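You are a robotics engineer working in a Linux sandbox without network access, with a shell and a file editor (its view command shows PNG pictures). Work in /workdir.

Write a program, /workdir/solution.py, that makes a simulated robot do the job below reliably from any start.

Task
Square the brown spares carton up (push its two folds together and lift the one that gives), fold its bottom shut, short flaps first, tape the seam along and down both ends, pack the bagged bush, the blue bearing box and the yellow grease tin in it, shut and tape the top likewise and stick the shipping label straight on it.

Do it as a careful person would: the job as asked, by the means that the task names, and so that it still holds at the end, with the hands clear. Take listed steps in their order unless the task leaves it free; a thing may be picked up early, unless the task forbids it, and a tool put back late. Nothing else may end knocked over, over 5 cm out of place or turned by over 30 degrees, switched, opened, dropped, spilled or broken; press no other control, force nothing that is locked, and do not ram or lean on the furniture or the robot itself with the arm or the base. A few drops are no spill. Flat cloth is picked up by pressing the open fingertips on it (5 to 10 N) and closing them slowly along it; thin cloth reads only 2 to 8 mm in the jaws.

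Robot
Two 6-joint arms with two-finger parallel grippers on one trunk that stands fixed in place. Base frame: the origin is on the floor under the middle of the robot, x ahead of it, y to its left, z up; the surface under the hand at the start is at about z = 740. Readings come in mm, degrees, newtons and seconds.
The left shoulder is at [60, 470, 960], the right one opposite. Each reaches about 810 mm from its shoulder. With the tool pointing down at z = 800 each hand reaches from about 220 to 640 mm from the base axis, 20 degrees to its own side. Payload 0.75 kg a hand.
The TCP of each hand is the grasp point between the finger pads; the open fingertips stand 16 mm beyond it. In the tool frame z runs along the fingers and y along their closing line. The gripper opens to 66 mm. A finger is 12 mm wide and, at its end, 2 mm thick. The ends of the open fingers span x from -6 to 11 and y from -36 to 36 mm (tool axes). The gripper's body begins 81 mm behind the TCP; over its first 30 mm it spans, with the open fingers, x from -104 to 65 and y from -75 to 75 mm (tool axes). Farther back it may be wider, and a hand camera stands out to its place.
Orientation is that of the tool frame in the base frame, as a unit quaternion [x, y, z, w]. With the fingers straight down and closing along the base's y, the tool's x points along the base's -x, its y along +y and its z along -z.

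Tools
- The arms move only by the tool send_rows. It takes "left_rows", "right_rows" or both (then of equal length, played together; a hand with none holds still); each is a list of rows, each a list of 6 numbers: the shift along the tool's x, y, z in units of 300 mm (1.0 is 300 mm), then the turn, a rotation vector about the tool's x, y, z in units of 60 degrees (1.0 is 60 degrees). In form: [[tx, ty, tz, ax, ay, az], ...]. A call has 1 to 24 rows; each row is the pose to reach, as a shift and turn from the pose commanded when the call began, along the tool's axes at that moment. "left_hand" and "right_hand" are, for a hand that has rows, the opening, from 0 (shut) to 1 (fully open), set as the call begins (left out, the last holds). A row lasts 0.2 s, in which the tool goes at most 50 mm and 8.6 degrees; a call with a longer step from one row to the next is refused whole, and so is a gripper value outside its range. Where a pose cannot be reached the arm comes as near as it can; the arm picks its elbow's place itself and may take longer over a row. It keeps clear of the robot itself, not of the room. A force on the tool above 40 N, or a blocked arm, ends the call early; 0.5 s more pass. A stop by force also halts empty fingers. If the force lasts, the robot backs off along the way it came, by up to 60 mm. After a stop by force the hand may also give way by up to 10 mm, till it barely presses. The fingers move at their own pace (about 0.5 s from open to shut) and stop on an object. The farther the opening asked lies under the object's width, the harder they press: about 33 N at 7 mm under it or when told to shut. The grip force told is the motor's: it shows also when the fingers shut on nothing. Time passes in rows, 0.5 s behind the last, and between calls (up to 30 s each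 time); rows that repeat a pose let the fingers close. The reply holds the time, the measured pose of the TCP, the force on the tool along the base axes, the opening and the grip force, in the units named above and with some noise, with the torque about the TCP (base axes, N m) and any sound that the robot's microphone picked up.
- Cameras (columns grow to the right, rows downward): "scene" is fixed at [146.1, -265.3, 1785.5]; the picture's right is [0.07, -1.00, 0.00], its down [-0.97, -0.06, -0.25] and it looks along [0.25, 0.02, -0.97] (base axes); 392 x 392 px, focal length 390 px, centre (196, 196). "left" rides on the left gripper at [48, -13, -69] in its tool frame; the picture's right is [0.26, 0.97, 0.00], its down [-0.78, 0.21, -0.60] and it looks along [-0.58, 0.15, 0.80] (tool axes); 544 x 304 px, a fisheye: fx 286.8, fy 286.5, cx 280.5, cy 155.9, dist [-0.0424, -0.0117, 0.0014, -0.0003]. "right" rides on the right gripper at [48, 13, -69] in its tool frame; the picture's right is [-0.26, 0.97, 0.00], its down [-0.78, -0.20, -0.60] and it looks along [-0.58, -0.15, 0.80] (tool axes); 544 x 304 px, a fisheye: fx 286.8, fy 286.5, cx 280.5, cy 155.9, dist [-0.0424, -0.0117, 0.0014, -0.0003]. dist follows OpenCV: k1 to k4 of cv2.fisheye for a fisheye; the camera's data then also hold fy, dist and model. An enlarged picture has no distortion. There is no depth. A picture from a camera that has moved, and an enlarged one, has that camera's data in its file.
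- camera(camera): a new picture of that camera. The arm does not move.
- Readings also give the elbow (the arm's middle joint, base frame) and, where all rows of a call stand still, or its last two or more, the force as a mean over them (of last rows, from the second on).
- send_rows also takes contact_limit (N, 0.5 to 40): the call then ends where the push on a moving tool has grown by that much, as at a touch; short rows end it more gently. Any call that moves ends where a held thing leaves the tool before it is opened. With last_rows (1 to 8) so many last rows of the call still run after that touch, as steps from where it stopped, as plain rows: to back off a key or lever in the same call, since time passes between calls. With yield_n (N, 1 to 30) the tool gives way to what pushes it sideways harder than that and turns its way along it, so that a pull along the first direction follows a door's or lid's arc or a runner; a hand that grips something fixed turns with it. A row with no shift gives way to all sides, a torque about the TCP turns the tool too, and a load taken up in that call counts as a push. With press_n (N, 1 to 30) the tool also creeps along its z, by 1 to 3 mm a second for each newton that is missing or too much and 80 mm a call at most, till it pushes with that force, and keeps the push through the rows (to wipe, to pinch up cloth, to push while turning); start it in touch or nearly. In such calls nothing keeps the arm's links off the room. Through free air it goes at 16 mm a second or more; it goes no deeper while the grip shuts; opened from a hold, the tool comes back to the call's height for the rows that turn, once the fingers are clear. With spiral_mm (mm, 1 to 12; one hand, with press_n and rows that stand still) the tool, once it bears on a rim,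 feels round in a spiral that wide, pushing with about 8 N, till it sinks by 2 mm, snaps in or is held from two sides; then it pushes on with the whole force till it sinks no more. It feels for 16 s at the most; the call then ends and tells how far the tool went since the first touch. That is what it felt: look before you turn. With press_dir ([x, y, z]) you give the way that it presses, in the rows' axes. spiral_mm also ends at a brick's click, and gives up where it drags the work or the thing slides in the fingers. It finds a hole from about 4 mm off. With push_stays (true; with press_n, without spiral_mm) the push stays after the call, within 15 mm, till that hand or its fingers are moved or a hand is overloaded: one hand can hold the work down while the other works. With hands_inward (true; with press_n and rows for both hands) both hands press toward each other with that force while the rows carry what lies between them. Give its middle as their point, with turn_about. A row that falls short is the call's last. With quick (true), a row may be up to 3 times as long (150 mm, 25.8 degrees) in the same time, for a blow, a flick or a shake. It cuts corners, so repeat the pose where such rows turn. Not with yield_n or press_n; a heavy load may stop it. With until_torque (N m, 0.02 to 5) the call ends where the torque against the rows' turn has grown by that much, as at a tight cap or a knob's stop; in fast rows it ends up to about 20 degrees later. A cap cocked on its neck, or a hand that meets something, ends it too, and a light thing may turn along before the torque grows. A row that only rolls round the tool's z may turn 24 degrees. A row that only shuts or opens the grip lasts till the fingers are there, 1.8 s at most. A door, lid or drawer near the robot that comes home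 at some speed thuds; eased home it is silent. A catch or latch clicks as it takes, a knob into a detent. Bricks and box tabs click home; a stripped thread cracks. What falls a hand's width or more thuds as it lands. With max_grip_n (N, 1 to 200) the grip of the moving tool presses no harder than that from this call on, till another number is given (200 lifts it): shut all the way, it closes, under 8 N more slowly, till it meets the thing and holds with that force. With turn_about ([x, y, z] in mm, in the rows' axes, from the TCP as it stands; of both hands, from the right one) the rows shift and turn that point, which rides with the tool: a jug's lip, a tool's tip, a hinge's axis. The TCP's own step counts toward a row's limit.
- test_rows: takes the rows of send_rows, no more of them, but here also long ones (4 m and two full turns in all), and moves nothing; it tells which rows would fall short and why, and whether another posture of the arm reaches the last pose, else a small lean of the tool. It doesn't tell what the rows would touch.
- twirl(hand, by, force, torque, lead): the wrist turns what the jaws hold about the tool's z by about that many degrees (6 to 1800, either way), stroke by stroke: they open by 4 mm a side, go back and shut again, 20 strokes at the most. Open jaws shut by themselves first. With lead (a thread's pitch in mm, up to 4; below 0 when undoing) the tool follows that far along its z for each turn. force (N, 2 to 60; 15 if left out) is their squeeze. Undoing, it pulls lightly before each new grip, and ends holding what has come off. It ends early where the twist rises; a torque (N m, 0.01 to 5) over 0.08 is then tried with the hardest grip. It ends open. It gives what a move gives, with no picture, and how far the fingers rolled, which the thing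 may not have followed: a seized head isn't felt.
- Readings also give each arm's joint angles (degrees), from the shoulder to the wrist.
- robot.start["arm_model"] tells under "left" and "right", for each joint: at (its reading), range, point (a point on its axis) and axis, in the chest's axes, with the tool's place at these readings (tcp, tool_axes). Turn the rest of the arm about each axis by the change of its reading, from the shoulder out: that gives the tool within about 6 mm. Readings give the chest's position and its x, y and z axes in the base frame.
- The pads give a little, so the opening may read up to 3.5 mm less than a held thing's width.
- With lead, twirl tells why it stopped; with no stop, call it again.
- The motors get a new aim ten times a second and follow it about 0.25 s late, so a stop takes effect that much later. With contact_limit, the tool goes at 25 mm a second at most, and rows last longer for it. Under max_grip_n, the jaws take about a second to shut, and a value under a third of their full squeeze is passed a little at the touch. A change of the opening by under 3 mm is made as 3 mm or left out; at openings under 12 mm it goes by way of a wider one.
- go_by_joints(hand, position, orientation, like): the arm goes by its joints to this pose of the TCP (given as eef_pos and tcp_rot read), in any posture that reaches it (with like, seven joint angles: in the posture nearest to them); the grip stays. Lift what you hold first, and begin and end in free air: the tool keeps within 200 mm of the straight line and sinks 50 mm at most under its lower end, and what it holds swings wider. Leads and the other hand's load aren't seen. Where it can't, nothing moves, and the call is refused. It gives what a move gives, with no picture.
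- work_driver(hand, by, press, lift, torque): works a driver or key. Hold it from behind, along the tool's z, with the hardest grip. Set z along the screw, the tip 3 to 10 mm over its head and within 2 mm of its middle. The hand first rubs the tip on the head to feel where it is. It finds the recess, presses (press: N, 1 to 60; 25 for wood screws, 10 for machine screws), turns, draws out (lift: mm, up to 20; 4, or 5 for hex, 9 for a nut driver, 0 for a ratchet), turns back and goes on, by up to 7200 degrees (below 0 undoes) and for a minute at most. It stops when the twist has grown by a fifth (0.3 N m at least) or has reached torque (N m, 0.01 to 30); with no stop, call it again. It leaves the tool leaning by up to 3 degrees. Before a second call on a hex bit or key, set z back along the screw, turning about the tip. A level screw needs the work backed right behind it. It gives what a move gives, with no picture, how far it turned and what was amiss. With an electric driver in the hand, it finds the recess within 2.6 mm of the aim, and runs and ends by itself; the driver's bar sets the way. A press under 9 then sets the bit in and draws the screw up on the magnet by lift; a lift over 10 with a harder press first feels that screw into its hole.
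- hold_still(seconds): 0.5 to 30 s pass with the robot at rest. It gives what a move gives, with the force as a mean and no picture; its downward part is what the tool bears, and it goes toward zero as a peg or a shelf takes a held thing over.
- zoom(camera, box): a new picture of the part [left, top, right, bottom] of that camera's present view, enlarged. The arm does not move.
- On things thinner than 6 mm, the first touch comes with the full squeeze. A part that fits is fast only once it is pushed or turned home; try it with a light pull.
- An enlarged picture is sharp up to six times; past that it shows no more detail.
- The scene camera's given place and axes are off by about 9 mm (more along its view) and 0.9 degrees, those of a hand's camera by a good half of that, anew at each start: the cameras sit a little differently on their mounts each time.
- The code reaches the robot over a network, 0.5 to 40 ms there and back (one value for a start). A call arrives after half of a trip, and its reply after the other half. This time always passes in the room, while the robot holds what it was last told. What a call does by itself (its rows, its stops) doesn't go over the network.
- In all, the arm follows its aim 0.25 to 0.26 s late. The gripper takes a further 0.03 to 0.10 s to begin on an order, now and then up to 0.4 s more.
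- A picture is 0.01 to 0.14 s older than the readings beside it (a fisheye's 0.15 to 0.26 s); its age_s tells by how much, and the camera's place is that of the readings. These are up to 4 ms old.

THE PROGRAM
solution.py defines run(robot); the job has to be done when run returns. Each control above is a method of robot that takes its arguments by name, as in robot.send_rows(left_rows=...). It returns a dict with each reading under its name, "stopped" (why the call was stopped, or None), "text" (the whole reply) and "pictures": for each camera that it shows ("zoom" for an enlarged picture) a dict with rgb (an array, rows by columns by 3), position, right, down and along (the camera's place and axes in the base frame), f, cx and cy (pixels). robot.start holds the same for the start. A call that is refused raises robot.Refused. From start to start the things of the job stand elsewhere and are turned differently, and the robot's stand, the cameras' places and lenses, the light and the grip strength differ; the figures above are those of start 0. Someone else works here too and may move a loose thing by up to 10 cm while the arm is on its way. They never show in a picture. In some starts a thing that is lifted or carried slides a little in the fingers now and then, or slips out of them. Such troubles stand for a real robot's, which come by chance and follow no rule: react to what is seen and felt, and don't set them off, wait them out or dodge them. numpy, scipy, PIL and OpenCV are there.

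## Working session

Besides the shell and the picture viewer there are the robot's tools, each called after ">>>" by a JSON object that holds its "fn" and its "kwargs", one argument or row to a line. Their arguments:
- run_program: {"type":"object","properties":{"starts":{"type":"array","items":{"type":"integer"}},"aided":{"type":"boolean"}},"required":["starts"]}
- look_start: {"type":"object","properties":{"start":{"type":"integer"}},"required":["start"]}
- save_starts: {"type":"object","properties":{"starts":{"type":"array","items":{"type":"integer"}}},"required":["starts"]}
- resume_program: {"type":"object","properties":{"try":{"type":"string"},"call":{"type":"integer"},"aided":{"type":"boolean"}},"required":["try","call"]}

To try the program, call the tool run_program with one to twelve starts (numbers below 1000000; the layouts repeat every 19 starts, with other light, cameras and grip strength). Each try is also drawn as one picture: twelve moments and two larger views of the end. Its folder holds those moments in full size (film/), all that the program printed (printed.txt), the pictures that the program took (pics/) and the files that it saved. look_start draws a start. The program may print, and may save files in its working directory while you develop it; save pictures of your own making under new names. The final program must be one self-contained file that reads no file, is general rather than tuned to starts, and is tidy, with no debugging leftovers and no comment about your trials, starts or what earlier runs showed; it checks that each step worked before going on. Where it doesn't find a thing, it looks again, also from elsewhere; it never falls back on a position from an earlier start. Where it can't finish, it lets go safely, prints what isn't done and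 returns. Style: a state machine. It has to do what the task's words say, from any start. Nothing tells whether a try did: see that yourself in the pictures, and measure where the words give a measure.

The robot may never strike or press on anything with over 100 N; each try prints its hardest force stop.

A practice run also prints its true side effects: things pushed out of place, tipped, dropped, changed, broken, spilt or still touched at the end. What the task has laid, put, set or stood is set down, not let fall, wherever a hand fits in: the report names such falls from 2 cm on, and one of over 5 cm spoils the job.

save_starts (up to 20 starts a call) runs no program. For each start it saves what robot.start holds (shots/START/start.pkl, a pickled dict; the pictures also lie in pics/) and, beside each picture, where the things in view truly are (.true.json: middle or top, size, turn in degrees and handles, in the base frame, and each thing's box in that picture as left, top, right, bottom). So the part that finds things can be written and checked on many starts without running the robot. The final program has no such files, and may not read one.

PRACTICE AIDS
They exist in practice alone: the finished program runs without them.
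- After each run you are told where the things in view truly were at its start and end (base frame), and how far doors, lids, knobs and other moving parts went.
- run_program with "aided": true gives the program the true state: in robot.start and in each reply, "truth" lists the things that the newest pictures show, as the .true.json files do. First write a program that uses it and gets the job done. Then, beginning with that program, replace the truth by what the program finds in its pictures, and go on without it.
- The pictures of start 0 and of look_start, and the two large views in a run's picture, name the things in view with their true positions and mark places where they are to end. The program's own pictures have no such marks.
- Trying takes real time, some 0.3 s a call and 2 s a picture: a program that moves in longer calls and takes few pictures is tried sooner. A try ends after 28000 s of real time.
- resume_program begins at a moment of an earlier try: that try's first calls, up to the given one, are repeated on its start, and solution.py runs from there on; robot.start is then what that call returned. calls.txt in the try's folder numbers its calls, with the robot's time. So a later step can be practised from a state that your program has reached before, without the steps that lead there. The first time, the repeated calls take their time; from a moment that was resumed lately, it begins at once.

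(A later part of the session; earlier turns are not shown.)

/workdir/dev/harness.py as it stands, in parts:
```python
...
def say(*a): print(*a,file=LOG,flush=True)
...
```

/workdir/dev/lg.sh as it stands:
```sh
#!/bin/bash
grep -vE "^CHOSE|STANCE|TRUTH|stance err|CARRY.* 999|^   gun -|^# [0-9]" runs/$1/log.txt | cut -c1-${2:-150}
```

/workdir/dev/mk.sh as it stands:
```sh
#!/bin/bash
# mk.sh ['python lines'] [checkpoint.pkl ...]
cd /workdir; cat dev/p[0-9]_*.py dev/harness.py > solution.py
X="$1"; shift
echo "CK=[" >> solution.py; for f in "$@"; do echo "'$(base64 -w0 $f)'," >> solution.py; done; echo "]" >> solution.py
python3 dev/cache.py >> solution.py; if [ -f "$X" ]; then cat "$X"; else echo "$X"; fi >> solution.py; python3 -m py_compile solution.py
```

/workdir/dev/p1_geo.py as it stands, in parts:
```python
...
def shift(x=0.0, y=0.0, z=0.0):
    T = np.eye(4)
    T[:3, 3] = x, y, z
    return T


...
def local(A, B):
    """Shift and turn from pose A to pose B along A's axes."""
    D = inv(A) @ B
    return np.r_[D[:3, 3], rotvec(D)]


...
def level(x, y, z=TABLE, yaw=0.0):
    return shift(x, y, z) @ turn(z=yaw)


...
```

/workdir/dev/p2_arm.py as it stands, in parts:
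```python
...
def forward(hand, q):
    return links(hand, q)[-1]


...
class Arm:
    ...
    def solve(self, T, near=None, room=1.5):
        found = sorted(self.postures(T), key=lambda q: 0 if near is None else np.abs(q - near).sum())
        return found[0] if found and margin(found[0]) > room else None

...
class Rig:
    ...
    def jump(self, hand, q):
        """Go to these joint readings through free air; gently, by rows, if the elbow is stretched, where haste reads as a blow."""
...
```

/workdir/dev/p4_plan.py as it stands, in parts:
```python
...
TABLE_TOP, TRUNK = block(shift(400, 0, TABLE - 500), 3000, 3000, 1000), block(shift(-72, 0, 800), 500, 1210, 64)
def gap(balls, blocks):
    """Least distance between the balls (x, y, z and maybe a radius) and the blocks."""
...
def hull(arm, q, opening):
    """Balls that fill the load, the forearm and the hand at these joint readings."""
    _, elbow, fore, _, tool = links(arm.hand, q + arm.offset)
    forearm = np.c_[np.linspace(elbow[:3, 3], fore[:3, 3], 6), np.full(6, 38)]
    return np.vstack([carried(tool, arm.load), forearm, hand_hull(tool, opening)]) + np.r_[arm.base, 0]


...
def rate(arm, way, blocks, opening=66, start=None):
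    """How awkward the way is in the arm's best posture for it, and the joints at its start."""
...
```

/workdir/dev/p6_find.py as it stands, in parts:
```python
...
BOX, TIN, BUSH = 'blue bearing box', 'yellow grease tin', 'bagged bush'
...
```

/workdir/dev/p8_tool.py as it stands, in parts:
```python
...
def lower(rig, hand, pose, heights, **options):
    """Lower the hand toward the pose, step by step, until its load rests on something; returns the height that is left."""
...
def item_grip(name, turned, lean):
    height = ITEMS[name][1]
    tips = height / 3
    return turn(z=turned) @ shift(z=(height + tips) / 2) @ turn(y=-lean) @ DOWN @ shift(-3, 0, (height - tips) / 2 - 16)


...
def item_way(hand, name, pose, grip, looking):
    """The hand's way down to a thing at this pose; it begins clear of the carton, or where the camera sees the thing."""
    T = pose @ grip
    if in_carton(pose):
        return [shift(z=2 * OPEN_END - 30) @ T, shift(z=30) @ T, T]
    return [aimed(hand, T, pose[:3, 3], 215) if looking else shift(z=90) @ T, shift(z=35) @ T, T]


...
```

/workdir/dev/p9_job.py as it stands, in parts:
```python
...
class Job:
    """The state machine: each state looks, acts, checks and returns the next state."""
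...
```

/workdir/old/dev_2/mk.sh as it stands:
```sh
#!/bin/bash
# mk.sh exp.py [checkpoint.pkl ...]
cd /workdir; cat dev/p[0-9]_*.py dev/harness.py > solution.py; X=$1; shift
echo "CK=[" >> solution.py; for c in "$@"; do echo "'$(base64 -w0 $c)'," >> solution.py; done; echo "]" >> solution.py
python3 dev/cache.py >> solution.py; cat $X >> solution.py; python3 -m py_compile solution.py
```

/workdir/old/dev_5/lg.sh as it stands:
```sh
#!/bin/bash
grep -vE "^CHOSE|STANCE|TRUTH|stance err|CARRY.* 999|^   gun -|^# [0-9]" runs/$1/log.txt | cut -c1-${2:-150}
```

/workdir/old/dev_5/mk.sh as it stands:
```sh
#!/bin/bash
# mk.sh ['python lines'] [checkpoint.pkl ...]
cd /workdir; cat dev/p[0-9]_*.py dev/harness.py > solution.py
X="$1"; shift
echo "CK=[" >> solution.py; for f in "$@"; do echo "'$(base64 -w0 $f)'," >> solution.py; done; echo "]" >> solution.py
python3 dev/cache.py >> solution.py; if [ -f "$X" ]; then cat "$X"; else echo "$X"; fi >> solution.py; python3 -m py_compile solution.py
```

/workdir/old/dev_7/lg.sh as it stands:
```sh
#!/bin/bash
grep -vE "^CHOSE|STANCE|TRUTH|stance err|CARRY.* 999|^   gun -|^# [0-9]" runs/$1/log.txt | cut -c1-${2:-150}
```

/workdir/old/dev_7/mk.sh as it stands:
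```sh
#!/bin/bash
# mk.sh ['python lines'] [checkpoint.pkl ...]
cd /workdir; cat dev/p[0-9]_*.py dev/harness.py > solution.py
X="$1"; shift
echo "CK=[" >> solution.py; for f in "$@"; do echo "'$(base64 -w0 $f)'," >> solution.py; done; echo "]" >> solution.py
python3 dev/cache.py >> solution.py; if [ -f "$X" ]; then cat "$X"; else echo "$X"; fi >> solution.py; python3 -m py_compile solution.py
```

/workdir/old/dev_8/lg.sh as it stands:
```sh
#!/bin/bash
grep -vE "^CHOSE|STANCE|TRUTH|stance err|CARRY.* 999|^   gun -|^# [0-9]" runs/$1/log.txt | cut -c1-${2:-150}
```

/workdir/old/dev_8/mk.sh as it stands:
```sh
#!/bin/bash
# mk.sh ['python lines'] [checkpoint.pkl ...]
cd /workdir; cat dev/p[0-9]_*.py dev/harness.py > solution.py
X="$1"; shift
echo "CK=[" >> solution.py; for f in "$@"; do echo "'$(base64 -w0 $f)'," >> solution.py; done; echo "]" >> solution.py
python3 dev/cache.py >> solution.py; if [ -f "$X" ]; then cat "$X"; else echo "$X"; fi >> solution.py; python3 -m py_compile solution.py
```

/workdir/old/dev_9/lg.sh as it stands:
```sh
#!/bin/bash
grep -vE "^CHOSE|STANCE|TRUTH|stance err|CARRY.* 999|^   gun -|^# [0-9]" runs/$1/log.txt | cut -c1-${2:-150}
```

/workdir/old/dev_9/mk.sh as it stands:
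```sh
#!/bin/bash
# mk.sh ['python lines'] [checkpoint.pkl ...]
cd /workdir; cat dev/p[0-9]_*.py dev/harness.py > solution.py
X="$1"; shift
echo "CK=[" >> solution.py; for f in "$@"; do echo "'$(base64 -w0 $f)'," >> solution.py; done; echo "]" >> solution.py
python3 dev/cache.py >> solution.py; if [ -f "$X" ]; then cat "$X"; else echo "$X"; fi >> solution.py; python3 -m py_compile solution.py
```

```bash
cd /workdir; dev/lg.sh 094_start31 170 | tail -70
```

```text
   ITEM bagged [273.  31.] err [-2.4 -5.9] 0 z [740.0, 780.0] tilt 0
   ITEM blue b [239. 113.] err [-0.7 -4.6] 1 z [740.0, 762.0] tilt 0
   ITEM yellow [330. 218.] err [-2.2 -5.7] 0 z [740.0, 770.0] tilt 0
CARRY right bagged bush 104 [ 86.  47.  63. -33.  75. 110.] [  39.    4.   96.   21.   89. -111.]
CARRY left bagged bush 34 [ 76.  22. 101. -18.  48.  55.] [ 71.  39.  72. -20.  70.  92.]
CARRY right bagged bush 54 [72. 47. 52. -5. 79. 73.] [67. 40. 68. -5. 71. 52.]
ASIDE bagged bush left [272.6  31.1] [280.   0.] True
CARRY left bagged bush 34 [ 76.  22. 101. -18.  48.  55.] [ 71.  39.  72. -20.  70.  92.]
   ITEM bagged [271.  33.] err [-3.7 -4. ] 0 z [740.0, 780.0] tilt 0
#381 at l p [276  28 772] e [ 1.  -2.5  2. ] F [ 1 -1  1] w 66.1 q [ 68  37  95 -19  38  50]
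  STOP #383 stopped in row 7 (left hand): the held thing left the tool; the commanded pose is now the measured one
TROUBLE pack stopped in row 7 (left hand): the held thing left the tool; the commanded pose is now the measured one | order:254 < play:308 < move:283 < grasp_item:1937 < 
== check_packed #386 t 698
   PACKED bagged bush False
== pack #389 t 702
   ITEM bagged [214.  58.] err [-1.6 -4.9] 0 z [740.0, 780.0] tilt 0
   ITEM blue b [239. 114.] err [-0.7 -4.4] 1 z [740.0, 762.0] tilt 0
   ITEM yellow [330. 218.] err [-2.  -5.8] 0 z [740.0, 770.0] tilt 0
CARRY right bagged bush 108 [ 87.  52.  54. -33.  79. 108.] [  39.    4.   96.   21.   89. -111.]
CARRY right bagged bush 104 [ 86.  47.  63. -33.  75. 110.] [  39.    4.   96.   21.   89. -111.]
CARRY left bagged bush 79 [  56.   22.  102.   13.   60. -103.] [ 71.  39.  72. -20.  70.  92.]
ASIDE bagged bush left [214.4  58.1] [280.   0.] True
CARRY left bagged bush 79 [  56.   22.  102.   13.   60. -103.] [ 71.  39.  72. -20.  70.  92.]
   ITEM bagged [218.  61.] err [ 1.7 -2.5] 0 z [740.0, 780.0] tilt 0
#399 at l p [213  54 799] e [ 1.1 -3.1 29.3] F [-1 -1  1] w 66.1 q [ 64  32  98  15  52 -98]
TROUBLE pack the fingers came down on the bagged bush | expect:117 < grasp_item:1933 < carry:2191 < set_aside:2206 < pack:2463
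== check_packed #401 t 716
   PACKED bagged bush False
== pack #404 t 720
   ITEM bagged [214.  58.] err [-1.7 -5. ] 0 z [740.0, 780.0] tilt 0
   ITEM blue b [240. 114.] err [ 0.4 -3.9] 20 z [740.0, 762.0] tilt 0
   ITEM yellow [330. 218.] err [-2.2 -5.7] 0 z [740.0, 770.0] tilt 0
CARRY right bagged bush 137 [ 69.  36.  83.   3.  32. -11.] [  39.    4.   96.   21.   89. -111.]
CARRY right bagged bush 108 [ 87.  52.  54. -33.  79. 108.] [  39.    4.   96.   21.   89. -111.]
CARRY right bagged bush 104 [ 86.  47.  63. -33.  75. 110.] [  39.    4.   96.   21.   89. -111.]
CARRY left bagged bush 80 [  56.   22.  102.   13.   60. -103.] [ 71.  39.  72. -20.  70.  92.]
ASIDE bagged bush left [214.3  58. ] [280.   0.] True
CARRY left bagged bush 80 [  56.   22.  102.   13.   60. -103.] [ 71.  39.  72. -20.  70.  92.]
   ITEM bagged [218.  60.] err [ 2.  -2.6] 0 z [740.0, 780.0] tilt 0
#415 at l p [213  54 799] e [ 0.9 -2.6 29.3] F [-1  1  1] w 66.1 q [ 64  32  98  15  52 -98]
TROUBLE pack the fingers came down on the bagged bush | expect:117 < grasp_item:1933 < carry:2191 < set_aside:2206 < pack:2463
== check_packed #417 t 736
   PACKED bagged bush False
== pack #420 t 740
   ITEM bagged [214.  58.] err [-1.7 -5. ] 0 z [740.0, 780.0] tilt 0
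   ITEM blue b [239. 113.] err [-1.1 -5.1] 0 z [740.0, 762.0] tilt 0
   ITEM yellow [330. 218.] err [-2.1 -5.9] 0 z [740.0, 770.0] tilt 0
CARRY right bagged bush 108 [ 87.  52.  54. -33.  79. 108.] [  39.    4.   96.   21.   89. -111.]
CARRY right bagged bush 104 [ 86.  47.  63. -33.  75. 110.] [  39.    4.   96.   21.   89. -111.]
CARRY left bagged bush 80 [  56.   22.  102.   13.   60. -103.] [ 71.  35.  78. -20.  67.  92.]
ASIDE bagged bush left [214.3  58. ] [280.  20.] True
CARRY left bagged bush 80 [  56.   22.  102.   13.   60. -103.] [ 71.  35.  78. -20.  67.  92.]
   ITEM bagged [217.  60.] err [ 1.5 -3. ] 0 z [740.0, 780.0] tilt 0
#430 at l p [213  55 797] e [ 1.  -1.6 27.4] F [-2  2  1] w 66.1 q [ 64  32  99  15  51 -98]
TROUBLE pack the fingers came down on the bagged bush | expect:117 < grasp_item:1933 < carry:2191 < set_aside:2206 < pack:2463
== check_packed #432 t 754
   PACKED bagged bush False
== pack #435 t 758
   ITEM bagged [214.  58.] err [-1.7 -5. ] 0 z [740.0, 780.0] tilt 0
   ITEM blue b [238. 111.] err [-2.4 -6.9] -6 z [740.0, 762.0] tilt 0
   ITEM yellow [330. 218.] err [-2.  -5.7] 0 z [740.0, 770.0] tilt 0
CARRY right bagged bush 108 [ 87.  52.  54. -33.  79. 108.] [  39.    4.   96.   21.   89. -111.]
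CARRY right bagged bush 104 [ 86.  47.  63. -33.  75. 110.] [  39.    4.   96.   21.   89. -111.]
CARRY left bagged bush 83 [  56.   22.  102.   13.   60. -103.] [ 71.  39.  72. -20.  70.  92.]
ASIDE bagged bush left [214.3  58. ] [280.   0.] True
CARRY left bagged bush 83 [  56.   22.  102.   13.   60. -103.] [ 71.  39.  72. -20.  70.  92.]
   ITEM bagged [218.  60.] err [ 1.7 -2.8] 0 z [740.0, 780.0] tilt 0
#445 at l p [213  57 798] e [ 0.9 -0.4 28. ] F [0 0 1] w 66.1 q [ 64  31  99  15  52 -98]
TROUBLE pack the fingers came down on the bagged bush | expect:117 < grasp_item:1933 < carry:2191 < set_aside:2206 < pack:2463
END t 772 calls 447 ['pack the bagged bush', 'pack the blue bearing box', 'pack the yellow grease tin', 'shut and tape its top', 'stick the label on'] {'pack': 5}
```

```bash
cd /workdir; grep -n -E "^ *(397|398|399)" runs/094_start31/calls.txt | cut -c1-400; grep -n -A3 "#399" runs/094_start31/log.txt | cut -c1-300 | head; grep -n -i "short\|itself\|reach" runs/094_start31/log.txt | cut -c1-250 | head -20; cat dev/p4_plan.py
```

```text
397:397 710.3 s camera
398:398 711.8 s send_rows
399:399 712.7 s send_rows
361:#399 at l p [213  54 799] e [ 1.1 -3.1 29.3] F [-1 -1  1] w 66.1 q [ 64  32  98  15  52 -98]
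362-TROUBLE pack the fingers came down on the bagged bush | expect:117 < grasp_item:1933 < carry:2191 < set_aside:2206 < pack:2463
363-== check_packed #401 t 716
364-CHOSE right look_from.make [120.    0.1   0.1  -1. ] 5 [41.  1. 94.  6. 92.  8.]
111:== fold_shorts #205 t 357
115:CHOSE left fold_short_flaps.make [40.  1.] 24 [72. 20. 73. -8. 49.  6.]
116:CHOSE right fold_short_flaps.make [35. -1.] 18 [ 2.  2. 96. 27. 95. 69.]
117:#214 shorts l p [ 292 -164  951] e [-3.9 -2.2  5.6] F [0 1 4] w 30.0 q [71 44 52 -7 45  6]
118:#214 shorts r p [ 346 -282  939] e [-0.5 -1.1 -2.5] F [0 1 4] w 30.0 q [ 17   5 116  32  69  68]
119:== crease_shorts #215 t 374
123:CHOSE right crease_short_flap.make [1.] 16 [62. 13. 80. -5. 85. 39.]
130:CHOSE right crease_short_flap.make [1.] 14 [25. -1. 98. -5. 81.  0.]


# ---------------------------------------------------------------- keeping clear of things

HULL = V(*[(x, y, -96, 14) for x in (7, -7) for y in (63, -63)], [0, 28, -97, 23], [0, -28, -97, 23], [0, 0, -135, 32], [0, 0, -168, 33], [0, 0, -200, 38],
         [-70, 0, -135, 24], [-40, 0, -135, 20], [48, 0, -75, 20],
         *[(-92, y, z, 13) for y in (10, -10) for z in (-117, -153)])  # the hand as balls: x, y, z, radius
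PARK = {'left': shift(280, 470, 1050) @ DOWN, 'right': shift(170, -720, 1050) @ DOWN}


def block(pose, *size):
    """An obstacle about this pose: a box by its three sizes, or a drum by its width and height."""
    return inv(pose), V(*size) / 2


TABLE_TOP, TRUNK = block(shift(400, 0, TABLE - 500), 3000, 3000, 1000), block(shift(-72, 0, 800), 500, 1210, 64)


def gap(balls, blocks):
    """Least distance between the balls (x, y, z and maybe a radius) and the blocks."""
    least = np.inf
    for frame, half in blocks:
        p = np.abs(apply(frame, balls[:, :3]))
        p = (p if len(half) == 3 else np.c_[norm(p[:, :2], axis=1), p[:, 2]]) - half
        least = min(least, (norm(np.maximum(p, 0), axis=1) + np.minimum(p.max(1), 0) - balls[:, 3:].sum(1)).min())
    return least


def apart(some, others):
    return (norm(some[:, None, :3] - others[:, :3], axis=2) - some[:, None, 3] - others[:, 3]).min()


def carried(pose, balls):
    return np.c_[apply(pose, balls[:, :3]), balls[:, 3:]]


def skin(quads, step=30):
    """Points all over the quads, as balls of no size."""
    rows = [np.linspace(a + (d - a) * t, b + (c - b) * t, int(norm(b - a) / step) + 2)
            for a, b, c, d in quads for t in np.linspace(0, 1, int(norm(d - a) / step) + 2)]
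    return np.pad(np.vstack(rows), ((0, 0), (0, 1)))


def hand_hull(tool, opening=66):
    """Balls that fill the hand; the last four are its fingertips."""
    fingers = [(2, side * (opening / 2 + radius * 0.6), z, radius)
               for z, radius in ((-58, 19), (-32, 14), (-10, 9), (8, 6)) for side in (1, -1)]
    return carried(tool, np.vstack([HULL, fingers]))


def hull(arm, q, opening):
    """Balls that fill the load, the forearm and the hand at these joint readings."""
    _, elbow, fore, _, tool = links(arm.hand, q + arm.offset)
    forearm = np.c_[np.linspace(elbow[:3, 3], fore[:3, 3], 6), np.full(6, 38)]
    return np.vstack([carried(tool, arm.load), forearm, hand_hull(tool, opening)]) + np.r_[arm.base, 0]


def dense(way, step=35, swing=10):
    out = [way[0]]
    for A, B in zip(way, way[1:]):
        leg = local(A, B)
        count = int(max(norm(leg[:3]) / step, norm(leg[3:]) / swing)) + 1
        out += [A @ small(leg * j / count) for j in range(1, count + 1)]
    return out


def follow(arm, way, start):
    """The joints all along the way; None where the arm falls short."""
    path = [start]
    for T in dense(way):
        path.append(arm.solve(T, path[-1], 4))
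        if path[-1] is None:
            return None
    return np.array(path[1:])


def rate(arm, way, blocks, opening=66, start=None):
    """How awkward the way is in the arm's best posture for it, and the joints at its start."""
    best = np.inf, None
    for path in (follow(arm, way, q) for q in (arm.postures(way[0]) if start is None else [start])):
        if path is not None:
            balls = np.array([hull(arm, q, opening) for q in path])
            room = min(gap(balls.reshape(-1, 4), [TRUNK, *blocks]), gap(balls[:, len(arm.load):-4].reshape(-1, 4), [TABLE_TOP]))
            jolt = np.abs(np.diff(path, axis=0)).max(initial=0)
            cost = (2 * jolt + 2 * max(0, 25 - np.abs(path[:, 4]).min()) + max(0, 20 - min(map(margin, path)))
                    + 2 * max(0, 32 - path[:, 2].min()) + 0.05 * np.abs(path[:, 3:]).mean(0).sum() + 4 * max(0, 20 - room))
            if room > 0 and jolt < 60 and cost < best[0]:
                best = cost, path[0]
    return best


def best_of(arm, make, options, blocks, opening=66, dislike=lambda *option: 0):
    """Of the ways make(*option), the least awkward: its cost, its option and the joints at its start."""
    rated = [(rate(arm, make(*option), blocks, opening), option) for option in options]
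    return min(((cost + dislike(*option), option, q) for (cost, q), option in rated), key=lambda entry: entry[0])


def choose(arm, make, *terms):
    cost, option, q = best_of(arm, make, *terms)
    expect(q is not None, f'the {arm.hand} arm finds no clear way to do it')
    say('CHOSE', arm.hand, make.__qualname__.replace('.<locals>', ''), V(*option), round(cost), q.round())  # DEV
    return option, q


def choose_both(rig, make, options, blocks):
    """The options of the least awkward ways make(hand, option) on which the shut hands keep apart; the joints at their starts."""
    rated = [[(*rate(rig.arm[hand], make(hand, option), blocks, 0), option) for option in options[hand]] for hand in HANDS]
    best = np.inf, None
    for left, right in itertools.product(*rated):
        ways = make('left', left[2]), make('right', right[2])
        room = min(apart(hand_hull(A, 0), hand_hull(B, 0)) for A, B in itertools.zip_longest(*ways, fillvalue=ways[1][-1]))
        cost = left[0] + right[0] + 3 * max(0, 20 - room)
        if room > 3 and cost < best[0]:
            best = cost, (left, right)
    expect(best[1], 'the arms find no clear way to do it')
    say('CHOSE both', round(best[0]), *[(round(e[0]), e[2], e[1].round()) for e in best[1]])  # DEV
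    return ({hand: entry[i] for hand, entry in zip(HANDS, best[1])} for i in (2, 1))


def parked(arm):
    return arm.solve(PARK[arm.hand], V(0, 0, 90, 0, 90, 0))


def travel(rig, hand, q, blocks):
    """Go through free air to the joint readings q, by way of higher places where needed."""
    arm, other = rig.arm[hand], rig.arm[HANDS[hand == 'left']]
    other = hull(other, other.read, rig.width(other.hand))

    def room(a, b):
        balls = np.vstack([hull(arm, a + (b - a) * t, rig.width(hand))
                           for t in np.linspace(0, 1, int(np.abs(b - a).max() / 8) + 3)[1:-1]])
        return min(gap(balls, [TABLE_TOP, TRUNK, *blocks]), apart(balls, other))

    def raised(p, by):
        return V(p[0], max(p[1] - by, -60), *p[2:])

    here, park = arm.goal, parked(arm)
    if np.abs(q - here).max() < 1:
        return
    routes = [[q]] + [[raised(p, by), q] for by in (15, 30) for p in (here, q)]
    routes += [[raised(here, by), raised(q, by), q] for by in (15, 30, 45)] + [[park, q], [raised(here, 30), park, raised(q, 30), q]]
    best = None
    for route in routes:
        least = min(room(a, b) for a, b in zip([here] + route, route))
        if best is None or least > best[0] + 3:
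            best = least, route
        if least > 20:
            break
    if best[0] < 15: say('TRAVEL', hand, 'room', round(best[0]), len(best[1]))  # DEV
    expect(best[0] > 0, f'the {hand} arm finds no clear way there')
    for p in best[1]:
        rig.jump(hand, p)


def withdraw(rig, hand, by=70):
    """Take the hand off whatever it touches."""
    here = rig.aim(hand)
    for T in (shift(z=by) @ here @ shift(z=-20), shift(z=by / 2) @ here @ shift(z=-by / 2), here @ shift(z=-by)):
        with suppress(Trouble):
            return rig.move({hand: T}, step=15, push={hand: NO_PUSH})


def aimed(hand, T, target, distance, sight=SIGHT):
    """The pose T, shifted so that the hand's camera has the target in clear view at this distance."""
    return shift(*target - apply(T, LENS[hand][:3, 3] + sight[hand] * distance)) @ T


def look_from(rig, hand, target, directions, distance, blocks, sight=SIGHT):
    """A picture of the target from the hand's camera, along one of the directions."""
    def make(roll, *direction):
        tool = facing((0, 0, 0), direction, V(cos(roll), sin(roll), 0)) @ inv(facing((0, 0, 0), sight[hand], Y))
        return [aimed(hand, tool, target, distance, sight)]

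    _, q = choose(rig.arm[hand], make, [(roll, *d) for roll in range(0, 360, 30) for d in directions], blocks)
    travel(rig, hand, q, blocks)
    rig.grip({hand: 66}, 2)
    return rig.see(hand)
```

```bash
cd /workdir; cat dev/p2_arm.py
```

```text
# ---------------------------------------------------------------- arms

SHOULDER = {'left': V(60, 470, 960), 'right': V(60, -470, 960)}
SIGN = {'left': -1, 'right': 1}
UPPER, ELBOW_OFFSET, FORE, WRIST = 305.9, 11.23, 300.0, 199.7
LIMITS = V([-175, 175], [-104, 70], [2, 178], [-175, 175], [-105, 126], [-175, 175])
FRICTION = V(0.08, 0.74, 0.42, 0.16, 0.2, 0.16)  # degrees by which a joint trails its command
STIFFNESS = V(84, 280, 230, 60, 96, 12)  # N m per radian
NO_PUSH, NO_LOAD = np.zeros(3), np.zeros((0, 4))


class Trouble(Exception):
    """A step did not work out."""


class Refusal(Trouble):
    """The robot would not make a move."""


def expect(condition, trouble):
    if not condition:
        raise Trouble(trouble)


def links(hand, q):
    """Poses of the shoulder, the elbow, the forearm's end, the wrist and the TCP."""
    s = SIGN[hand]
    shoulder = shift(*SHOULDER[hand]) @ turn(z=s * q[0])
    elbow = shoulder @ turn(y=q[1] + ELBOW_OFFSET) @ shift(z=UPPER) @ turn(y=q[2] - ELBOW_OFFSET)
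    fore = elbow @ shift(z=FORE) @ turn(z=s * q[3])
    wrist = fore @ turn(y=q[4])
    return shoulder, elbow, fore, wrist, wrist @ turn(z=s * q[5]) @ shift(z=WRIST)


def forward(hand, q):
    return links(hand, q)[-1]


def inverse(hand, T):
    """Both elbow-up joint solutions for a TCP pose; none where it is out of reach."""
    s = SIGN[hand]
    w = T[:3, 3] - T[:3, 2] * WRIST - SHOULDER[hand]
    d = norm(w)
    if not 30 < d < UPPER + FORE - 0.5:
        return []
    azimuth, polar = bearing(w), bearing([w[2], norm(w[:2])])
    q2 = polar - np.degrees(np.arccos((UPPER ** 2 + d * d - FORE ** 2) / (2 * UPPER * d))) - ELBOW_OFFSET
    pitch = polar + np.degrees(np.arccos((FORE ** 2 + d * d - UPPER ** 2) / (2 * FORE * d)))
    M = (turn(z=azimuth) @ turn(y=pitch)).T @ T
    q4, q5, q6 = bearing(M[:2, 2]), np.degrees(np.arccos(np.clip(M[2, 2], -1, 1))), bearing([-M[2, 0], M[2, 1]])
    q = V(s * azimuth, q2, pitch - q2, s * q4, q5, s * q6)
    return [q, twin(q)]


def twin(q):
    """The other posture of the wrist that gives the same pose."""
    return V(*q[:3], wrap(q[3] + 180), -q[4], wrap(q[5] + 180))


def margin(q):
    return np.minimum(q - LIMITS[:, 0], LIMITS[:, 1] - q).min()


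def jacobian(hand, q):
    """TCP motion (m, rad; base axes) for each joint's motion (rad)."""
    shoulder, elbow, fore, wrist, tool = links(hand, q)
    s = SIGN[hand]
    axes = np.array([s * Z, shoulder[:3, 1], elbow[:3, 1], s * fore[:3, 2], fore[:3, 1], s * tool[:3, 2]])
    pivots = np.array([T[:3, 3] for T in (shoulder, shoulder, elbow, fore, fore, fore)])
    return np.hstack([np.cross(axes, tool[:3, 3] - pivots) / 1000, axes]).T


def sag(q):
    """Degrees by which the joints sink under the arm's own weight."""
    upper, fore, tool = sin(q[1] + ELBOW_OFFSET), sin(q[1] + q[2]), forward('right', np.r_[0, q[1:]])[0, 2]
    return V(0, 1.1 * upper + 0.42 * fore + 0.4 * tool, 0.38 * fore + 0.35 * tool, 0, 0, 0)


class Arm:
    """One arm: its calibration, where it is, where it should be and what it was told."""

    def __init__(self, hand):
        self.hand = hand
        self.offset = np.zeros(6)  # true minus read joint angles
        self.base = np.zeros(3)  # true minus given place of the shoulder
        self.mount = np.zeros(6)  # true against given place of the camera
        self.read = self.goal = self.sent = None
        self.way = np.zeros(6)  # side of the friction on which each joint lies
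        self.trim = np.zeros(6)
        self.push = np.zeros(6)  # force and torque that the tool should exert
        self.load = NO_LOAD  # balls that fill what the hand carries, in the tool's frame

    @property
    def pose(self):
        return shift(*self.base) @ forward(self.hand, self.read + self.offset)

    @property
    def aim(self):
        return shift(*self.base) @ forward(self.hand, self.goal + self.offset)

    def postures(self, T):
        return [q - self.offset for q in inverse(self.hand, shift(*-self.base) @ T)]

    def solve(self, T, near=None, room=1.5):
        found = sorted(self.postures(T), key=lambda q: 0 if near is None else np.abs(q - near).sum())
        return found[0] if found and margin(found[0]) > room else None

    def command(self, q, push):
        """The joint command that brings the soft arm to q while it exerts this push."""
        self.way = np.clip(self.way + 2 * (q - self.goal), -1, 1)
        self.goal, self.push = q, push
        bend = np.degrees(jacobian(self.hand, q).T @ push / STIFFNESS)
        sent = q - sag(q) + self.way * FRICTION + self.trim + bend
        return np.clip(sent, LIMITS[:, 0] + 0.3, LIMITS[:, 1] - 0.3)

    def rest(self):
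        """After a stop the robot takes the measured pose as its command."""
        self.goal, self.sent = self.read.copy(), self.read.copy()
        self.way, self.trim, self.push = np.zeros((3, 6))


class Rig:
    """The robot, moved and read in calibrated poses."""

    def __init__(self, robot):
        self.robot = robot
        self.reading = {}
        self.arm = {hand: Arm(hand) for hand in HANDS}
        self.scene_mount = np.zeros(6)
        self.scene_given = robot.start['pictures']['scene']
        self.balance = {camera: tint(data['rgb']) for camera, data in robot.start['pictures'].items()}
        self.note(robot.start)
        self.rest()

    def rest(self):
        for arm in self.arm.values():
            arm.rest()

    def note(self, reply):
        self.reading.update({k: v for k, v in reply.items() if k.startswith(HANDS)})
        for hand, arm in self.arm.items():
            arm.read = np.delete(V(*self.reading[hand + '_joint angles']), 2)
            if arm.sent is not None and abs(wrap(arm.read[3] - arm.sent[3])) > 90:
                arm.goal, arm.sent = twin(arm.goal), twin(arm.sent)
        return reply

    def order(self, control, commands, **arguments):
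        """Call a control that brings the arms to these joint commands."""
        try:
            reply = getattr(self.robot, control)(**arguments)
        except self.robot.Refused as refusal:
            for hand in commands:
                self.arm[hand].goal = self.arm[hand].read
            raise Refusal(f'the robot refused a move: {refusal}')
        for hand, q in commands.items():
            self.arm[hand].sent = q
        if self.note(reply)['stopped']:
            self.rest()
            raise Trouble(reply['stopped'])

    def pose(self, hand):
        return self.arm[hand].pose

    def aim(self, hand):
        return self.arm[hand].aim

    def force(self, hand):
        return V(*self.reading[hand + '_force'])

    def width(self, hand):
        return self.reading[hand + '_grip_width']

    def move(self, ways, step=40, swing=7, **options):
        """Go straight through each hand's poses."""
        ways = {hand: list(np.reshape(way, (-1, 4, 4))) for hand, way in ways.items()}
        count = max(map(len, ways.values()))
        ways = {hand: [self.aim(hand)] + way + way[-1:] * (count - len(way)) for hand, way in ways.items()}
        paths = {hand: [self.arm[hand].goal] for hand in ways}
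        for i in range(count):
            legs = {hand: local(way[i], way[i + 1]) for hand, way in ways.items()}
            rows = int(max(max(norm(leg[:3]) / step, norm(leg[3:]) / swing) for leg in legs.values())) + 1
            for hand, leg in legs.items():
                for j in range(1, rows + 1):
                    T = ways[hand][i] @ small(leg * j / rows)
                    q = self.arm[hand].solve(T, paths[hand][-1])
                    expect(q is not None, f'the {hand} hand cannot reach {T[:3, 3].round()}')
                    paths[hand].append(q)
        self.play({hand: path[1:] for hand, path in paths.items()}, **options)

    def play(self, paths, push=None, grip=None, **options):
        """Play joint paths; the pushes change evenly on the way, the grips at its start."""
        count = len(next(iter(paths.values())))
        joints = {}
        for hand, path in paths.items():
            arm = self.arm[hand]
            end = np.r_[push[hand], 0, 0, 0][:6] if hand in (push or {}) else arm.push
            pushes = np.linspace(arm.push, end, count + 1)[1:]
            joints[hand] = [arm.sent] + [arm.command(q, w) for q, w in zip(path, pushes)]
        rows = []
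        for i in range(count):
            legs = [local(forward(hand, q[i]), forward(hand, q[i + 1])) for hand, q in joints.items()]
            jolt = max(np.abs(q[i + 1] - q[i]).max() for q in joints.values())
            parts = int(max(jolt / 13, *(max(norm(leg[:3]) / 47, norm(leg[3:]) / 8.2) for leg in legs))) + 1
            rows += [{hand: q[i] + (q[i + 1] - q[i]) * (j + 1) / parts for hand, q in joints.items()}
                     for j in range(parts)]
        options.update({hand + '_hand': float(np.clip(mm / 66, 0, 1)) for hand, mm in (grip or {}).items()})
        for first in range(0, len(rows), 24):
            part = rows[first:first + 24]
            for hand in paths:
                start = forward(hand, self.arm[hand].sent)
                options[hand + '_rows'] = [(local(start, forward(hand, row[hand])) / np.repeat([300, 60], 3)).tolist()
                                           for row in part]
            self.order('send_rows', part[-1], **options)

    def stay(self, hands, rows=3, **options):
        self.play({hand: [self.arm[hand].goal] * rows for hand in hands}, **options)

    def settle(self, hands, within=1.5, tries=2):
        """Take up what the soft joints still lack."""
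        for _ in range(tries):
            late = [hand for hand in hands if norm(local(self.pose(hand), self.aim(hand))[:3]) > within]
            if not late:
                break
            for arm in (self.arm[hand] for hand in late):
                lack = arm.goal - arm.read
                arm.way = np.where(np.abs(lack) > 0.15, np.sign(lack), arm.way)
                arm.trim = np.clip(arm.trim + 0.8 * lack, -3, 3)
            self.stay(late, 2)

    def grip(self, openings, rows=4, **options):
        self.stay(openings, rows, grip=openings, **options)

    def jump(self, hand, q):
        """Go to these joint readings through free air; gently, by rows, if the elbow is stretched, where haste reads as a blow."""
        arm = self.arm[hand]
        arm.trim = np.zeros(6)
        if min(q[2], arm.goal[2]) > 60 or (V(q[4], arm.goal[4]) * np.sign(q[4])).min() < 15:
            sent = arm.command(q, np.zeros(6))
            told = forward(hand, sent)
            with suppress(Refusal):
                return self.order('go_by_joints', {hand: sent}, hand=hand, position=told[:3, 3].tolist(), like=np.insert(sent, 2, 0).tolist(),
                                  orientation=Rotation.from_matrix(told[:3, :3]).as_quat().tolist())
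            say('REFUSED', hand, arm.goal.round(), q.round())  # DEV
        shares = (1 - cos(np.linspace(0, 180, int(np.abs(q - arm.goal).max() / 7) + 5)[1:])) / 2
        self.play({hand: arm.goal + np.outer(shares, q - arm.goal)}, push={hand: NO_PUSH})

    def picture(self, camera, data):
        view = View(data, self.balance[camera])
        if camera == 'scene':
            seat = View(self.scene_given).pose
            view.pose = seat @ small(self.scene_mount) @ inv(seat) @ view.pose
        else:
            arm = self.arm[camera]
            view.on_tool = inv(forward(camera, arm.read)) @ view.pose
            view.joints = arm.read
            view.pose = arm.pose @ remount(view.on_tool, arm.mount)
        return view

    def see(self, camera):
        return self.picture(camera, self.note(self.robot.camera(camera=camera))['pictures'][camera])

    def look(self, point, size):
        """An enlarged scene picture of about this many mm round a point."""
        whole = self.picture('scene', self.scene_given)
        half = min(size / 2 * whole.f[0] / norm(point - whole.pose[:3, 3]), whole.centre.min() - 1)
        u = np.clip(whole.project(point), half, 2 * whole.centre - half)
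        reply = self.robot.zoom(camera='scene', box=np.r_[u - half, u + half].tolist())
        return self.picture('scene', reply['pictures']['zoom'])
```

```bash
cd /workdir; cat dev/p1_geo.py | sed -n 1,94p | grep -n "def \|^[A-Z]" | cut -c1-170; sed -n 1,200p dev/harness.py | cut -c1-220 | head -120; cat tmp/x5.py
```

```text
15:HANDS = ('left', 'right')
16:TABLE = 740.0
19:def V(*a):
23:X, Y, Z = np.eye(3)
26:def unit(v):
30:def sin(a):
34:def cos(a):
38:def wrap(a, period=360):
42:def bearing(v):
46:def shift(x=0.0, y=0.0, z=0.0):
52:def turn(x=0.0, y=0.0, z=0.0):
58:def small(v):
62:def rotvec(R):
66:def local(A, B):
72:def apply(T, points):
76:def facing(point, z, y):
85:def level(x, y, z=TABLE, yaw=0.0):
89:def heading(T):
93:DOWN = turn(y=180)

# ================= DEV HARNESS
import pickle, base64, traceback, time
np.set_printoptions(precision=1, suppress=True, linewidth=250)
LOG=open('log.txt','w')
def say(*a): print(*a,file=LOG,flush=True)
class Spy:
    def __init__(s,robot,n=0): s.r=robot; s.n=n; s.start=robot.start; s.Refused=robot.Refused; s.truth={t['name']:t for t in robot.start.get('truth') or []}; s.fresh=[]; s.t=0
    def __getattr__(s,k):
        f=getattr(s.r,k)
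        def call(**kw):
            s.n+=1
            r=f(**kw); s.t=r.get('t',s.t); s.text=r.get('text')
            if r.get('truth'): s.fresh=r['truth']; s.truth.update({t['name']:t for t in r['truth']})
            if r.get('stopped'): say('  STOP #%d'%s.n,r['stopped'][:160])
            for key in r:
                if 'sound' in key and r[key]: say('  SOUND #%d'%s.n,r[key])
            return r
        return call
def pack(o):
    if type(o).__name__=='method': return ('@m',o.__name__)
    if type(o).__name__ in('Arm','View','Rig','Job'): return ('@',type(o).__name__,pack(o.__dict__))
    if type(o) is dict: return {k:pack(v) for k,v in o.items() if k not in('robot','image','masks')}
    return o
def unpack(o):
    if isinstance(o,tuple) and len(o)==3 and isinstance(o[0],str) and o[0]=='@':
        x=globals()[o[1]].__new__(globals()[o[1]]); x.__dict__.update(unpack(o[2])); return x
    if type(o) is dict: return {k:unpack(v) for k,v in o.items()}
    return o
def save(job,name):
    g=job.rig; job.t=g.robot.t; p=pack(job); p[2]['rig'][2]['scene_given']=dict(g.scene_given,rgb=None)
    pickle.dump((g.robot.n,p,name),open('ck_%03d_%s.pkl'%(g.robot.n,name),'wb'))
def begin(robot):
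    global Rig
    real=Rig
    if CK: Rig=lambda robot: None
    job=Job(Spy(robot)); state='survey'; Rig=real
    if CK:
        sig=lambda r: V(*r['left_eef_pos'],*r['right_eef_pos'],*r['left_joint angles'],*r['right_joint angles'],*V(*r['left_force']),*V(*r['right_force']))
        here=sig(robot.start)
        n,p,state=min((pickle.loads(base64.b64decode(c)) for c in CK),key=lambda c:norm(sig(c[1][2]['rig'][2]['reading'])-here)+1000*(abs(c[1][2].get('t',robot.start['t'])-robot.start['t'])>3))
        fresh=job.__dict__; job=unpack(p); old='tipped' not in job.__dict__; job.__dict__={**fresh,**job.__dict__}
        if isinstance(job.then,tuple): job.then=getattr(job,job.then[1])
        if old:
            job.tipped=0 if job.stance is not None else -90; job.top=TALL if job.top>150 else LOW; job.slide=job.plan and job.plan[1]
        g=job.rig; far=norm(sig(g.reading)-here); g.robot=Spy(robot,n); g.note(robot.start); say('resumed',state,n,round(far,1))
    elif CACHE:
        g=job.rig; here=V(*robot.start['left_eef_pos'],*robot.start['right_eef_pos'])
        for sig,S,arms,sm,place in pickle.loads(base64.b64decode(KNOWN)):
            if norm(sig-here)<1:
                for h in HANDS: g.arm[h].offset,g.arm[h].mount,g.arm[h].base=arms[h]
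                g.scene_mount=sm; job.calibrated=True
    return job,state
def show(g,tag='',hands=HANDS):
    for h in hands:
        P,A=g.pose(h),g.aim(h)
        say(f'#{g.robot.n} {tag} {h[0]} p',P[:3,3].round().astype(int),'e',P[:3,3]-A[:3,3],'F',g.force(h).round().astype(int),'w',g.width(h),'q',g.arm[h].read.round().astype(int))
def keep(v,name):
    if PICS: cv2.imwrite(name+'.png',v.rgb[:,:,::-1]); pickle.dump(pack(v),open(name+'.pkl','wb'))
    return v
def tr(g,tag=''):
    out=[]
    for t in sorted(g.robot.fresh,key=lambda t:t['name']):
        n=t['name'].replace('brown spares ','').replace('carton ','')
        if 'now' in t and abs(t['now'])>2.5: out.append(''.join(w[0] for w in n.split())+f"={t['now']:.0f}")
        elif n in('carton',) or 'tape' in n: out.append(f"{n[-6:]}@{V(*t['centre']).astype(int)} y{t.get('yaw')} t{t.get('tilt')}")
    if out: say('   TRUTH',tag,' '.join(out))
def pic(g,name,p=(340,-170,900),size=520):
    if not PICS: return
    v=g.look(V(*p),size); v.truth=g.robot.fresh; keep(v,name); tr(g,name)
def walls(g): pass
def check_stance(job):
    g=job.rig; t={t['name']:t for t in g.robot.fresh}.get('brown spares carton')
    if t:
        S=level(*t['centre'][:2],TABLE,t['yaw']+90)@shift(86.85*(1 if job.top>150 else -1))
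        say('   stance err',local(S,job.stance)[[0,1,5]]); tr(g)
def check_item(job,name):
    t={t['name']:t for t in job.rig.robot.fresh}.get(name); P=job.items[name]
    say('   ITEM',name[:6],P[:2,3].round(),*(['err',P[:2,3]-t['centre'][:2],round(wrap(heading(P)-t['yaw'],90))*(name==BOX),'z',t['foot_top_z'],'tilt',t['tilt']] if t else []))
def check_gun(job):
    t={t['name']:t for t in job.rig.robot.fresh}.get('red tape gun')
    if t and not lies_flat(job.gun): return say('   GUN fallen',job.gun[:2,3].round(),round(heading(job.gun)),job.gun[2,:3],'true tilt',t['tilt'],'handle err',apply(job.gun,V(-131.4,-27,0))-t['handles'][0])
    say('   GUN',job.gun[:2,3].round(),round(heading(job.gun)),*(['err',local(level(*t['centre'],t['yaw'])@shift(38,10),job.gun)[[0,1,5]]] if t else []))
def swung(g):
    if not PICS: return
    P=g.pose('right'); g.look(P[:3,3]-100*Z,500); t={t['name']:t for t in g.robot.fresh}.get('red tape gun')
    if t: d=V(*t['centre'])-t['handles'][0]; say('   SWUNG tcp',P[:3,3].round(),'err',(P-g.aim('right'))[:3,3],'tilt',t['tilt'],'yaw',t['yaw'],'handle-tcp',round(norm(t['handles'][0]-P[:3,3])),'z',t['foot_top_z'],'w',g.w
def check_label(job,frame):
    t={t['name']:t for t in job.rig.robot.fresh}.get('shipping label')
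    if t: say('   LABEL true',apply(inv(frame),t['centre']),round(wrap(t['yaw']-heading(frame),90)),t['tilt'],t['foot_top_z'])
def inhand(g,H):
    if not PICS: return
    G=g.pose('right')@inv(H); g.look(G[:3,3],400)
    for t in g.robot.fresh:
        if 'gun' in t['name']:
            a=apply(inv(G),V(*t['centre']))-V(-38,-10,0); b=apply(inv(G),V(*t['handles'][0]))-V(-131.4,-27,0)
            say('   INHAND mid',a,'handle',b,'roller~',a+(a-b)*1.5,'w',g.width('right'),g.reading['right_grasp_force'])
STOP_AT=None; CACHE=True; PICS=True
def run(robot):
    job,name=begin(robot); state=getattr(job,name); g=job.rig
    every=Counter()
    while state and job.visits[state.__name__]<VISITS:
        job.visits[state.__name__]+=1
        save(job,state.__name__); say('==',state.__name__,'#%d'%g.robot.n,'t',round(g.robot.t))
        if STOP_AT and STOP_AT(job,state.__name__): break
        try: state=state()
        except Trouble as trouble:
            every[state.__name__]+=1
            say('TROUBLE',state.__name__,trouble,'|',' < '.join('%s:%d'%(f.name,f.lineno) for f in traceback.extract_tb(trouble.__traceback__)[:0:-1]))
            try: state=job.recover(state,trouble)
            except Exception: say(traceback.format_exc()); print('EXC'); break
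        except Exception: say(traceback.format_exc()); print('EXC'); break
        if state and state.__name__=='survey' and job.calibrated:
            pickle.dump((V(*robot.start['left_eef_pos'],*robot.start['right_eef_pos']),{h:(a.offset,a.mount,a.base) for h,a in g.arm.items()},g.scene_mount,job.place),open('cal.pkl','wb'))
    STOP_AT or job.clear_hands()
    left=[step for step in STEPS if step not in job.done]; say('END t',round(g.robot.t),'calls',g.robot.n,left,dict(every))
    print('Not done: '+'; '.join(left) if left else 'Done.')
_see,_look=Rig.see,Rig.look
def _keep(g,v,tag):
    if PICS and hasattr(g.robot,'fresh'): v.truth=g.robot.fresh; keep(v,'v%03d%s'%(g.robot.n,tag))
def sw(g,tag):
    G=g.pose('right')@inv(GRIP); g.look(G[:3,3],400)
    for t in g.robot.fresh:
        if 'gun' in t['name']:
            a=apply(inv(G),V(*t['centre']))-V(-38,-10,0); b=apply(inv(G),V(*t['handles'][0]))-V(-131.4,-27,0)
            return '%s %.0f'%(tag,np.degrees(np.arctan2(b[2]-a[2],93.4)))
    return tag+' ?'
NOSE=V(118,-42,-27)
def pitched(gun,a): return gun@shift(*NOSE)@turn(y=a)@shift(*-NOSE)
def trial(job):
    g=job.rig; arm=g.arm['right']; stance=level(365,-185,TABLE,30)
    if not job.plan_taping(job.gun,stance):
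        job.move_gun(level(460,-640,GUN_LEVEL,10))
    for variant in (0,35,50,0,35,50):
        job.locate_gun(); gun=job.gun
        lean,via,above=job.plan_taping(gun,stance,-30)
        travel(g,'right',above,job.blocks()+job.carton())
        close_on_handle(g,gun_approach(gun)); out=[sw(g,'shut')]
        end=stroke_way(stance,TALL,lean)[0]
        if variant==0:
            way=[shift(z=30)@gun@GRIP]+gun_transit(gun,end,*via); steps=[8]+[25]*6
        else:
            swing=(bearing(end[:3,1])-bearing(gun[:3,1]))%360
            way=[pitched(gun,a)@GRIP for a in np.linspace(0,variant,4)[1:]]; way+=[shift(z=50)@way[-1]]
            for t in np.linspace(0,1,4):
                T=turn(z=heading(gun)+swing*t)@turn(y=variant+(variant>35)*20*t)@GRIP; T[:3,3]=via[0],via[1],max(via[2],1000); way.append(T)
            way.append(end); steps=[12]*4+[25]*6
            if follow(arm,way,arm.goal) is None: say('no way',variant,why(arm,way,[])); g.move({'right':gun_approach(gun)[::-1]},grip={'right':45},step=10); continue
        for T,s in zip(way,steps):
            g.move({'right':T},step=s,swing=5.5,push={'right':gun_push(T@inv(GRIP),GRIP)}); out.append(sw(g,''))
        say('VARIANT',variant,*out,g.reading['right_grasp_force'])
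        g.move({'right':way[::-1]},step=25,swing=5.5,push={'right':gun_push(gun,GRIP)})
        if variant==0: release_gun(g,gun)
        else:
            g.move({'right':shift(z=3)@gun@GRIP},step=8,push={'right':NO_PUSH})
            g.move({'right':[g.aim('right')]*3+gun_approach(gun)[1::-1]},step=20,grip={'right':45})
Job.make_room=trial
```

```bash
cd /workdir; cat > tmp/x6.py <<'EOF'
CACHE=False; PICS=False
def trial(job):
    g=job.rig; arm=g.arm['left']; rng=np.random.default_rng(0); n=0; shown=0
    for turned,lean in ((0,45),(0,30),(30,30),(330,30),(60,45),(300,45),(180,-45),(180,-30),(150,-30),(90,30),(270,30)):
      for t2 in (0,180):
        grip=item_grip(BUSH,turned+t2,lean)
        way=item_way('left',BUSH,level(250,60),grip,True)
        cost,q=rate(arm,way,[],66)
        if q is None: continue
        g.jump('left',q); out=[]
        for x in range(250,195,-6):
            T=level(x,60)@grip; start=forward('left',arm.sent)
            qq=arm.solve(T,q)
            if qq is None: break
            rows=[(local(start,S)/np.repeat([300,60],3)).tolist() for S in (shift(z=35)@T,T)]
            r=g.robot.test_rows(left_rows=rows)
            bad='short' in r['text'] and 'no row' not in r['text'].lower()
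            if shown<1 or (x<215 and shown<3): say(r['text'][:600],[k for k in r]); shown+=1
            H=hull(arm,qq,66)
            out.append('%d:%.0f/%.0f%s'%(x,gap(H[:-8],[TRUNK]),gap(H[-8:],[TRUNK]),' '+r['text'][:0]+str(len(r['text']))))
        say(turned+t2,lean,out)
    return None
Job.survey=trial
EOF
grep -n "^BUSH\|^ITEMS\|^BERTHS\|BOX *[,=]" dev/p[3-7]*.py | head -5; dev/mk.sh tmp/x6.py
```

```text
dev/p6_find.py:8:BOX, TIN, BUSH = 'blue bearing box', 'yellow grease tin', 'bagged bush'
dev/p6_find.py:9:ITEMS = {BUSH: (42, 40), BOX: (52, 22), TIN: (50, 30)}  # width, height
dev/p6_find.py:12:BERTHS = {BUSH: level(-28, 31, FLOOR, 127.5), BOX: level(30, 0, FLOOR, 315), TIN: level(-28, -36, FLOOR, 232.5)}
```

>>> {"fn": "run_program", "kwargs": {
  "starts": [31],
  "aided": true
}}

```text
start 31: the program ran to its end; ended at 38 s after 104 calls; force stops 0; side effects: none; picture: runs/095_start31/film.png
truly, at the start (base frame, mm): brown spares carton middle [278.0, -240.0, 742.0], turned -89.0 degrees; bagged bush middle [275.0, 37.0, 760.0], turned -65.0 degrees; brown spares carton inside top [233.0, -241.0, 828.0], turned -89.0 degrees; blue bearing box middle [240.0, 118.0, 751.0], turned -20.0 degrees; yellow grease tin middle [332.0, 224.0, 755.0], turned 155.0 degrees; shipping label middle [378.0, 24.0, 815.0], turned -74.0 degrees; brown spares carton back top flap middle [376.0, -407.0, 752.0], turned to 0.0 degrees (shut 90.0, open 0.0); brown spares carton back wall middle [282.0, -410.0, 752.0], turned to 178.0 degrees (shut 90.0, open 0.0); carton leaflet middle [620.0, -392.0, 873.0], turned -91.0 degrees; label feeder middle [403.0, 31.0, 777.0], turned -74.0 degrees; brown spares carton front top flap middle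 [372.0, -237.0, 742.0], turned to 0.0 degrees (shut 90.0, open 0.0); red tape gun middle [341.0, -632.0, 769.0], turned 31.0 degrees; brown spares carton back bottom flap middle [188.0, -412.0, 752.0], turned to 0.0 degrees (shut 90.0, open 0.0); brown spares carton left top flap middle [367.0, -202.0, 749.0], turned to 0.0 degrees (shut 90.0, open 0.0); brown spares carton left wall middle [277.0, -205.0, 749.0], turned to 2.0 degrees (shut 90.0, open 0.0); brown spares carton front bottom flap middle [184.0, -242.0, 742.0], turned to 0.0 degrees (shut 90.0, open 0.0)
truly, at the end (base frame, mm): brown spares carton middle [278.0, -240.0, 742.0], turned -89.0 degrees; bagged bush middle [243.0, 29.0, 760.0], turned -61.0 degrees; brown spares carton inside top [233.0, -241.0, 828.0], turned -89.0 degrees; blue bearing box middle [240.0, 118.0, 751.0], turned -20.0 degrees; yellow grease tin middle [332.0, 224.0, 755.0], turned 155.0 degrees; shipping label middle [295.0, 18.0, 815.0], turned -76.0 degrees; green tote tag middle [220.0, 605.0, 783.0], turned -90.0 degrees; cross divider middle [385.0, 568.0, 768.0], turned 0.0 degrees; cross divider middle [385.0, 616.0, 768.0], turned 0.0 degrees; red tape gun middle [341.0, -632.0, 769.0], turned 31.0 degrees; divider stand middle [333.0, 640.0, 753.0], turned -90.0 degrees; cross divider middle [385.0, 664.0, 768.0], turned 0.0 degrees; brown spares carton right bottom flap middle [193.0, -447.0, 745.0], turned to -0.0 degrees (shut 90.0, open 0.0); brown spares carton right wall middle [283.0, -445.0, 745.0], turned to 2.0 degrees (shut 90.0, open 0.0); brown spares carton back bottom flap middle [188.0, -412.0, 752.0], turned to 0.0 degrees (shut 90.0, open 0.0); brown spares carton back wall middle [282.0,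 -410.0, 752.0], turned to 178.0 degrees (shut 90.0, open 0.0)
truly, parts that move: brown spares carton back top flap turns from 90 (shut) to 0 (open) degrees: 0 at the start, 0 to 0 on the way, 0 at the end; brown spares carton back wall turns from 90 (shut) to 0 (open) degrees: 178 at the start, 178 to 178 on the way, 178 at the end; brown spares carton front top flap turns from 90 (shut) to 0 (open) degrees: 0 at the start, 0 to 0 on the way, 0 at the end; brown spares carton back bottom flap turns from 90 (shut) to 0 (open) degrees: 0 at the start, 0 to 0 on the way, 0 at the end; brown spares carton left top flap turns from 90 (shut) to 0 (open) degrees: 0 at the start, 0 to 0 on the way, 0 at the end; brown spares carton left wall turns from 90 (shut) to 0 (open) degrees: 2 at the start, 2 to 2 on the way, 2 at the end; brown spares carton front bottom flap turns from 90 (shut) to 0 (open) degrees: 0 at the start, 0 to 0 on the way, 0 at the end; brown spares carton left bottom flap turns from 90 (shut) to 0 (open) degrees: 0 at the start, 0 to 0 on the way, 0 at the end
Not done: square the carton; shut and tape its bottom; pack the bagged bush; pack the blue bearing box; pack the yellow grease tin; shut and tape its top; stick the label on
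```

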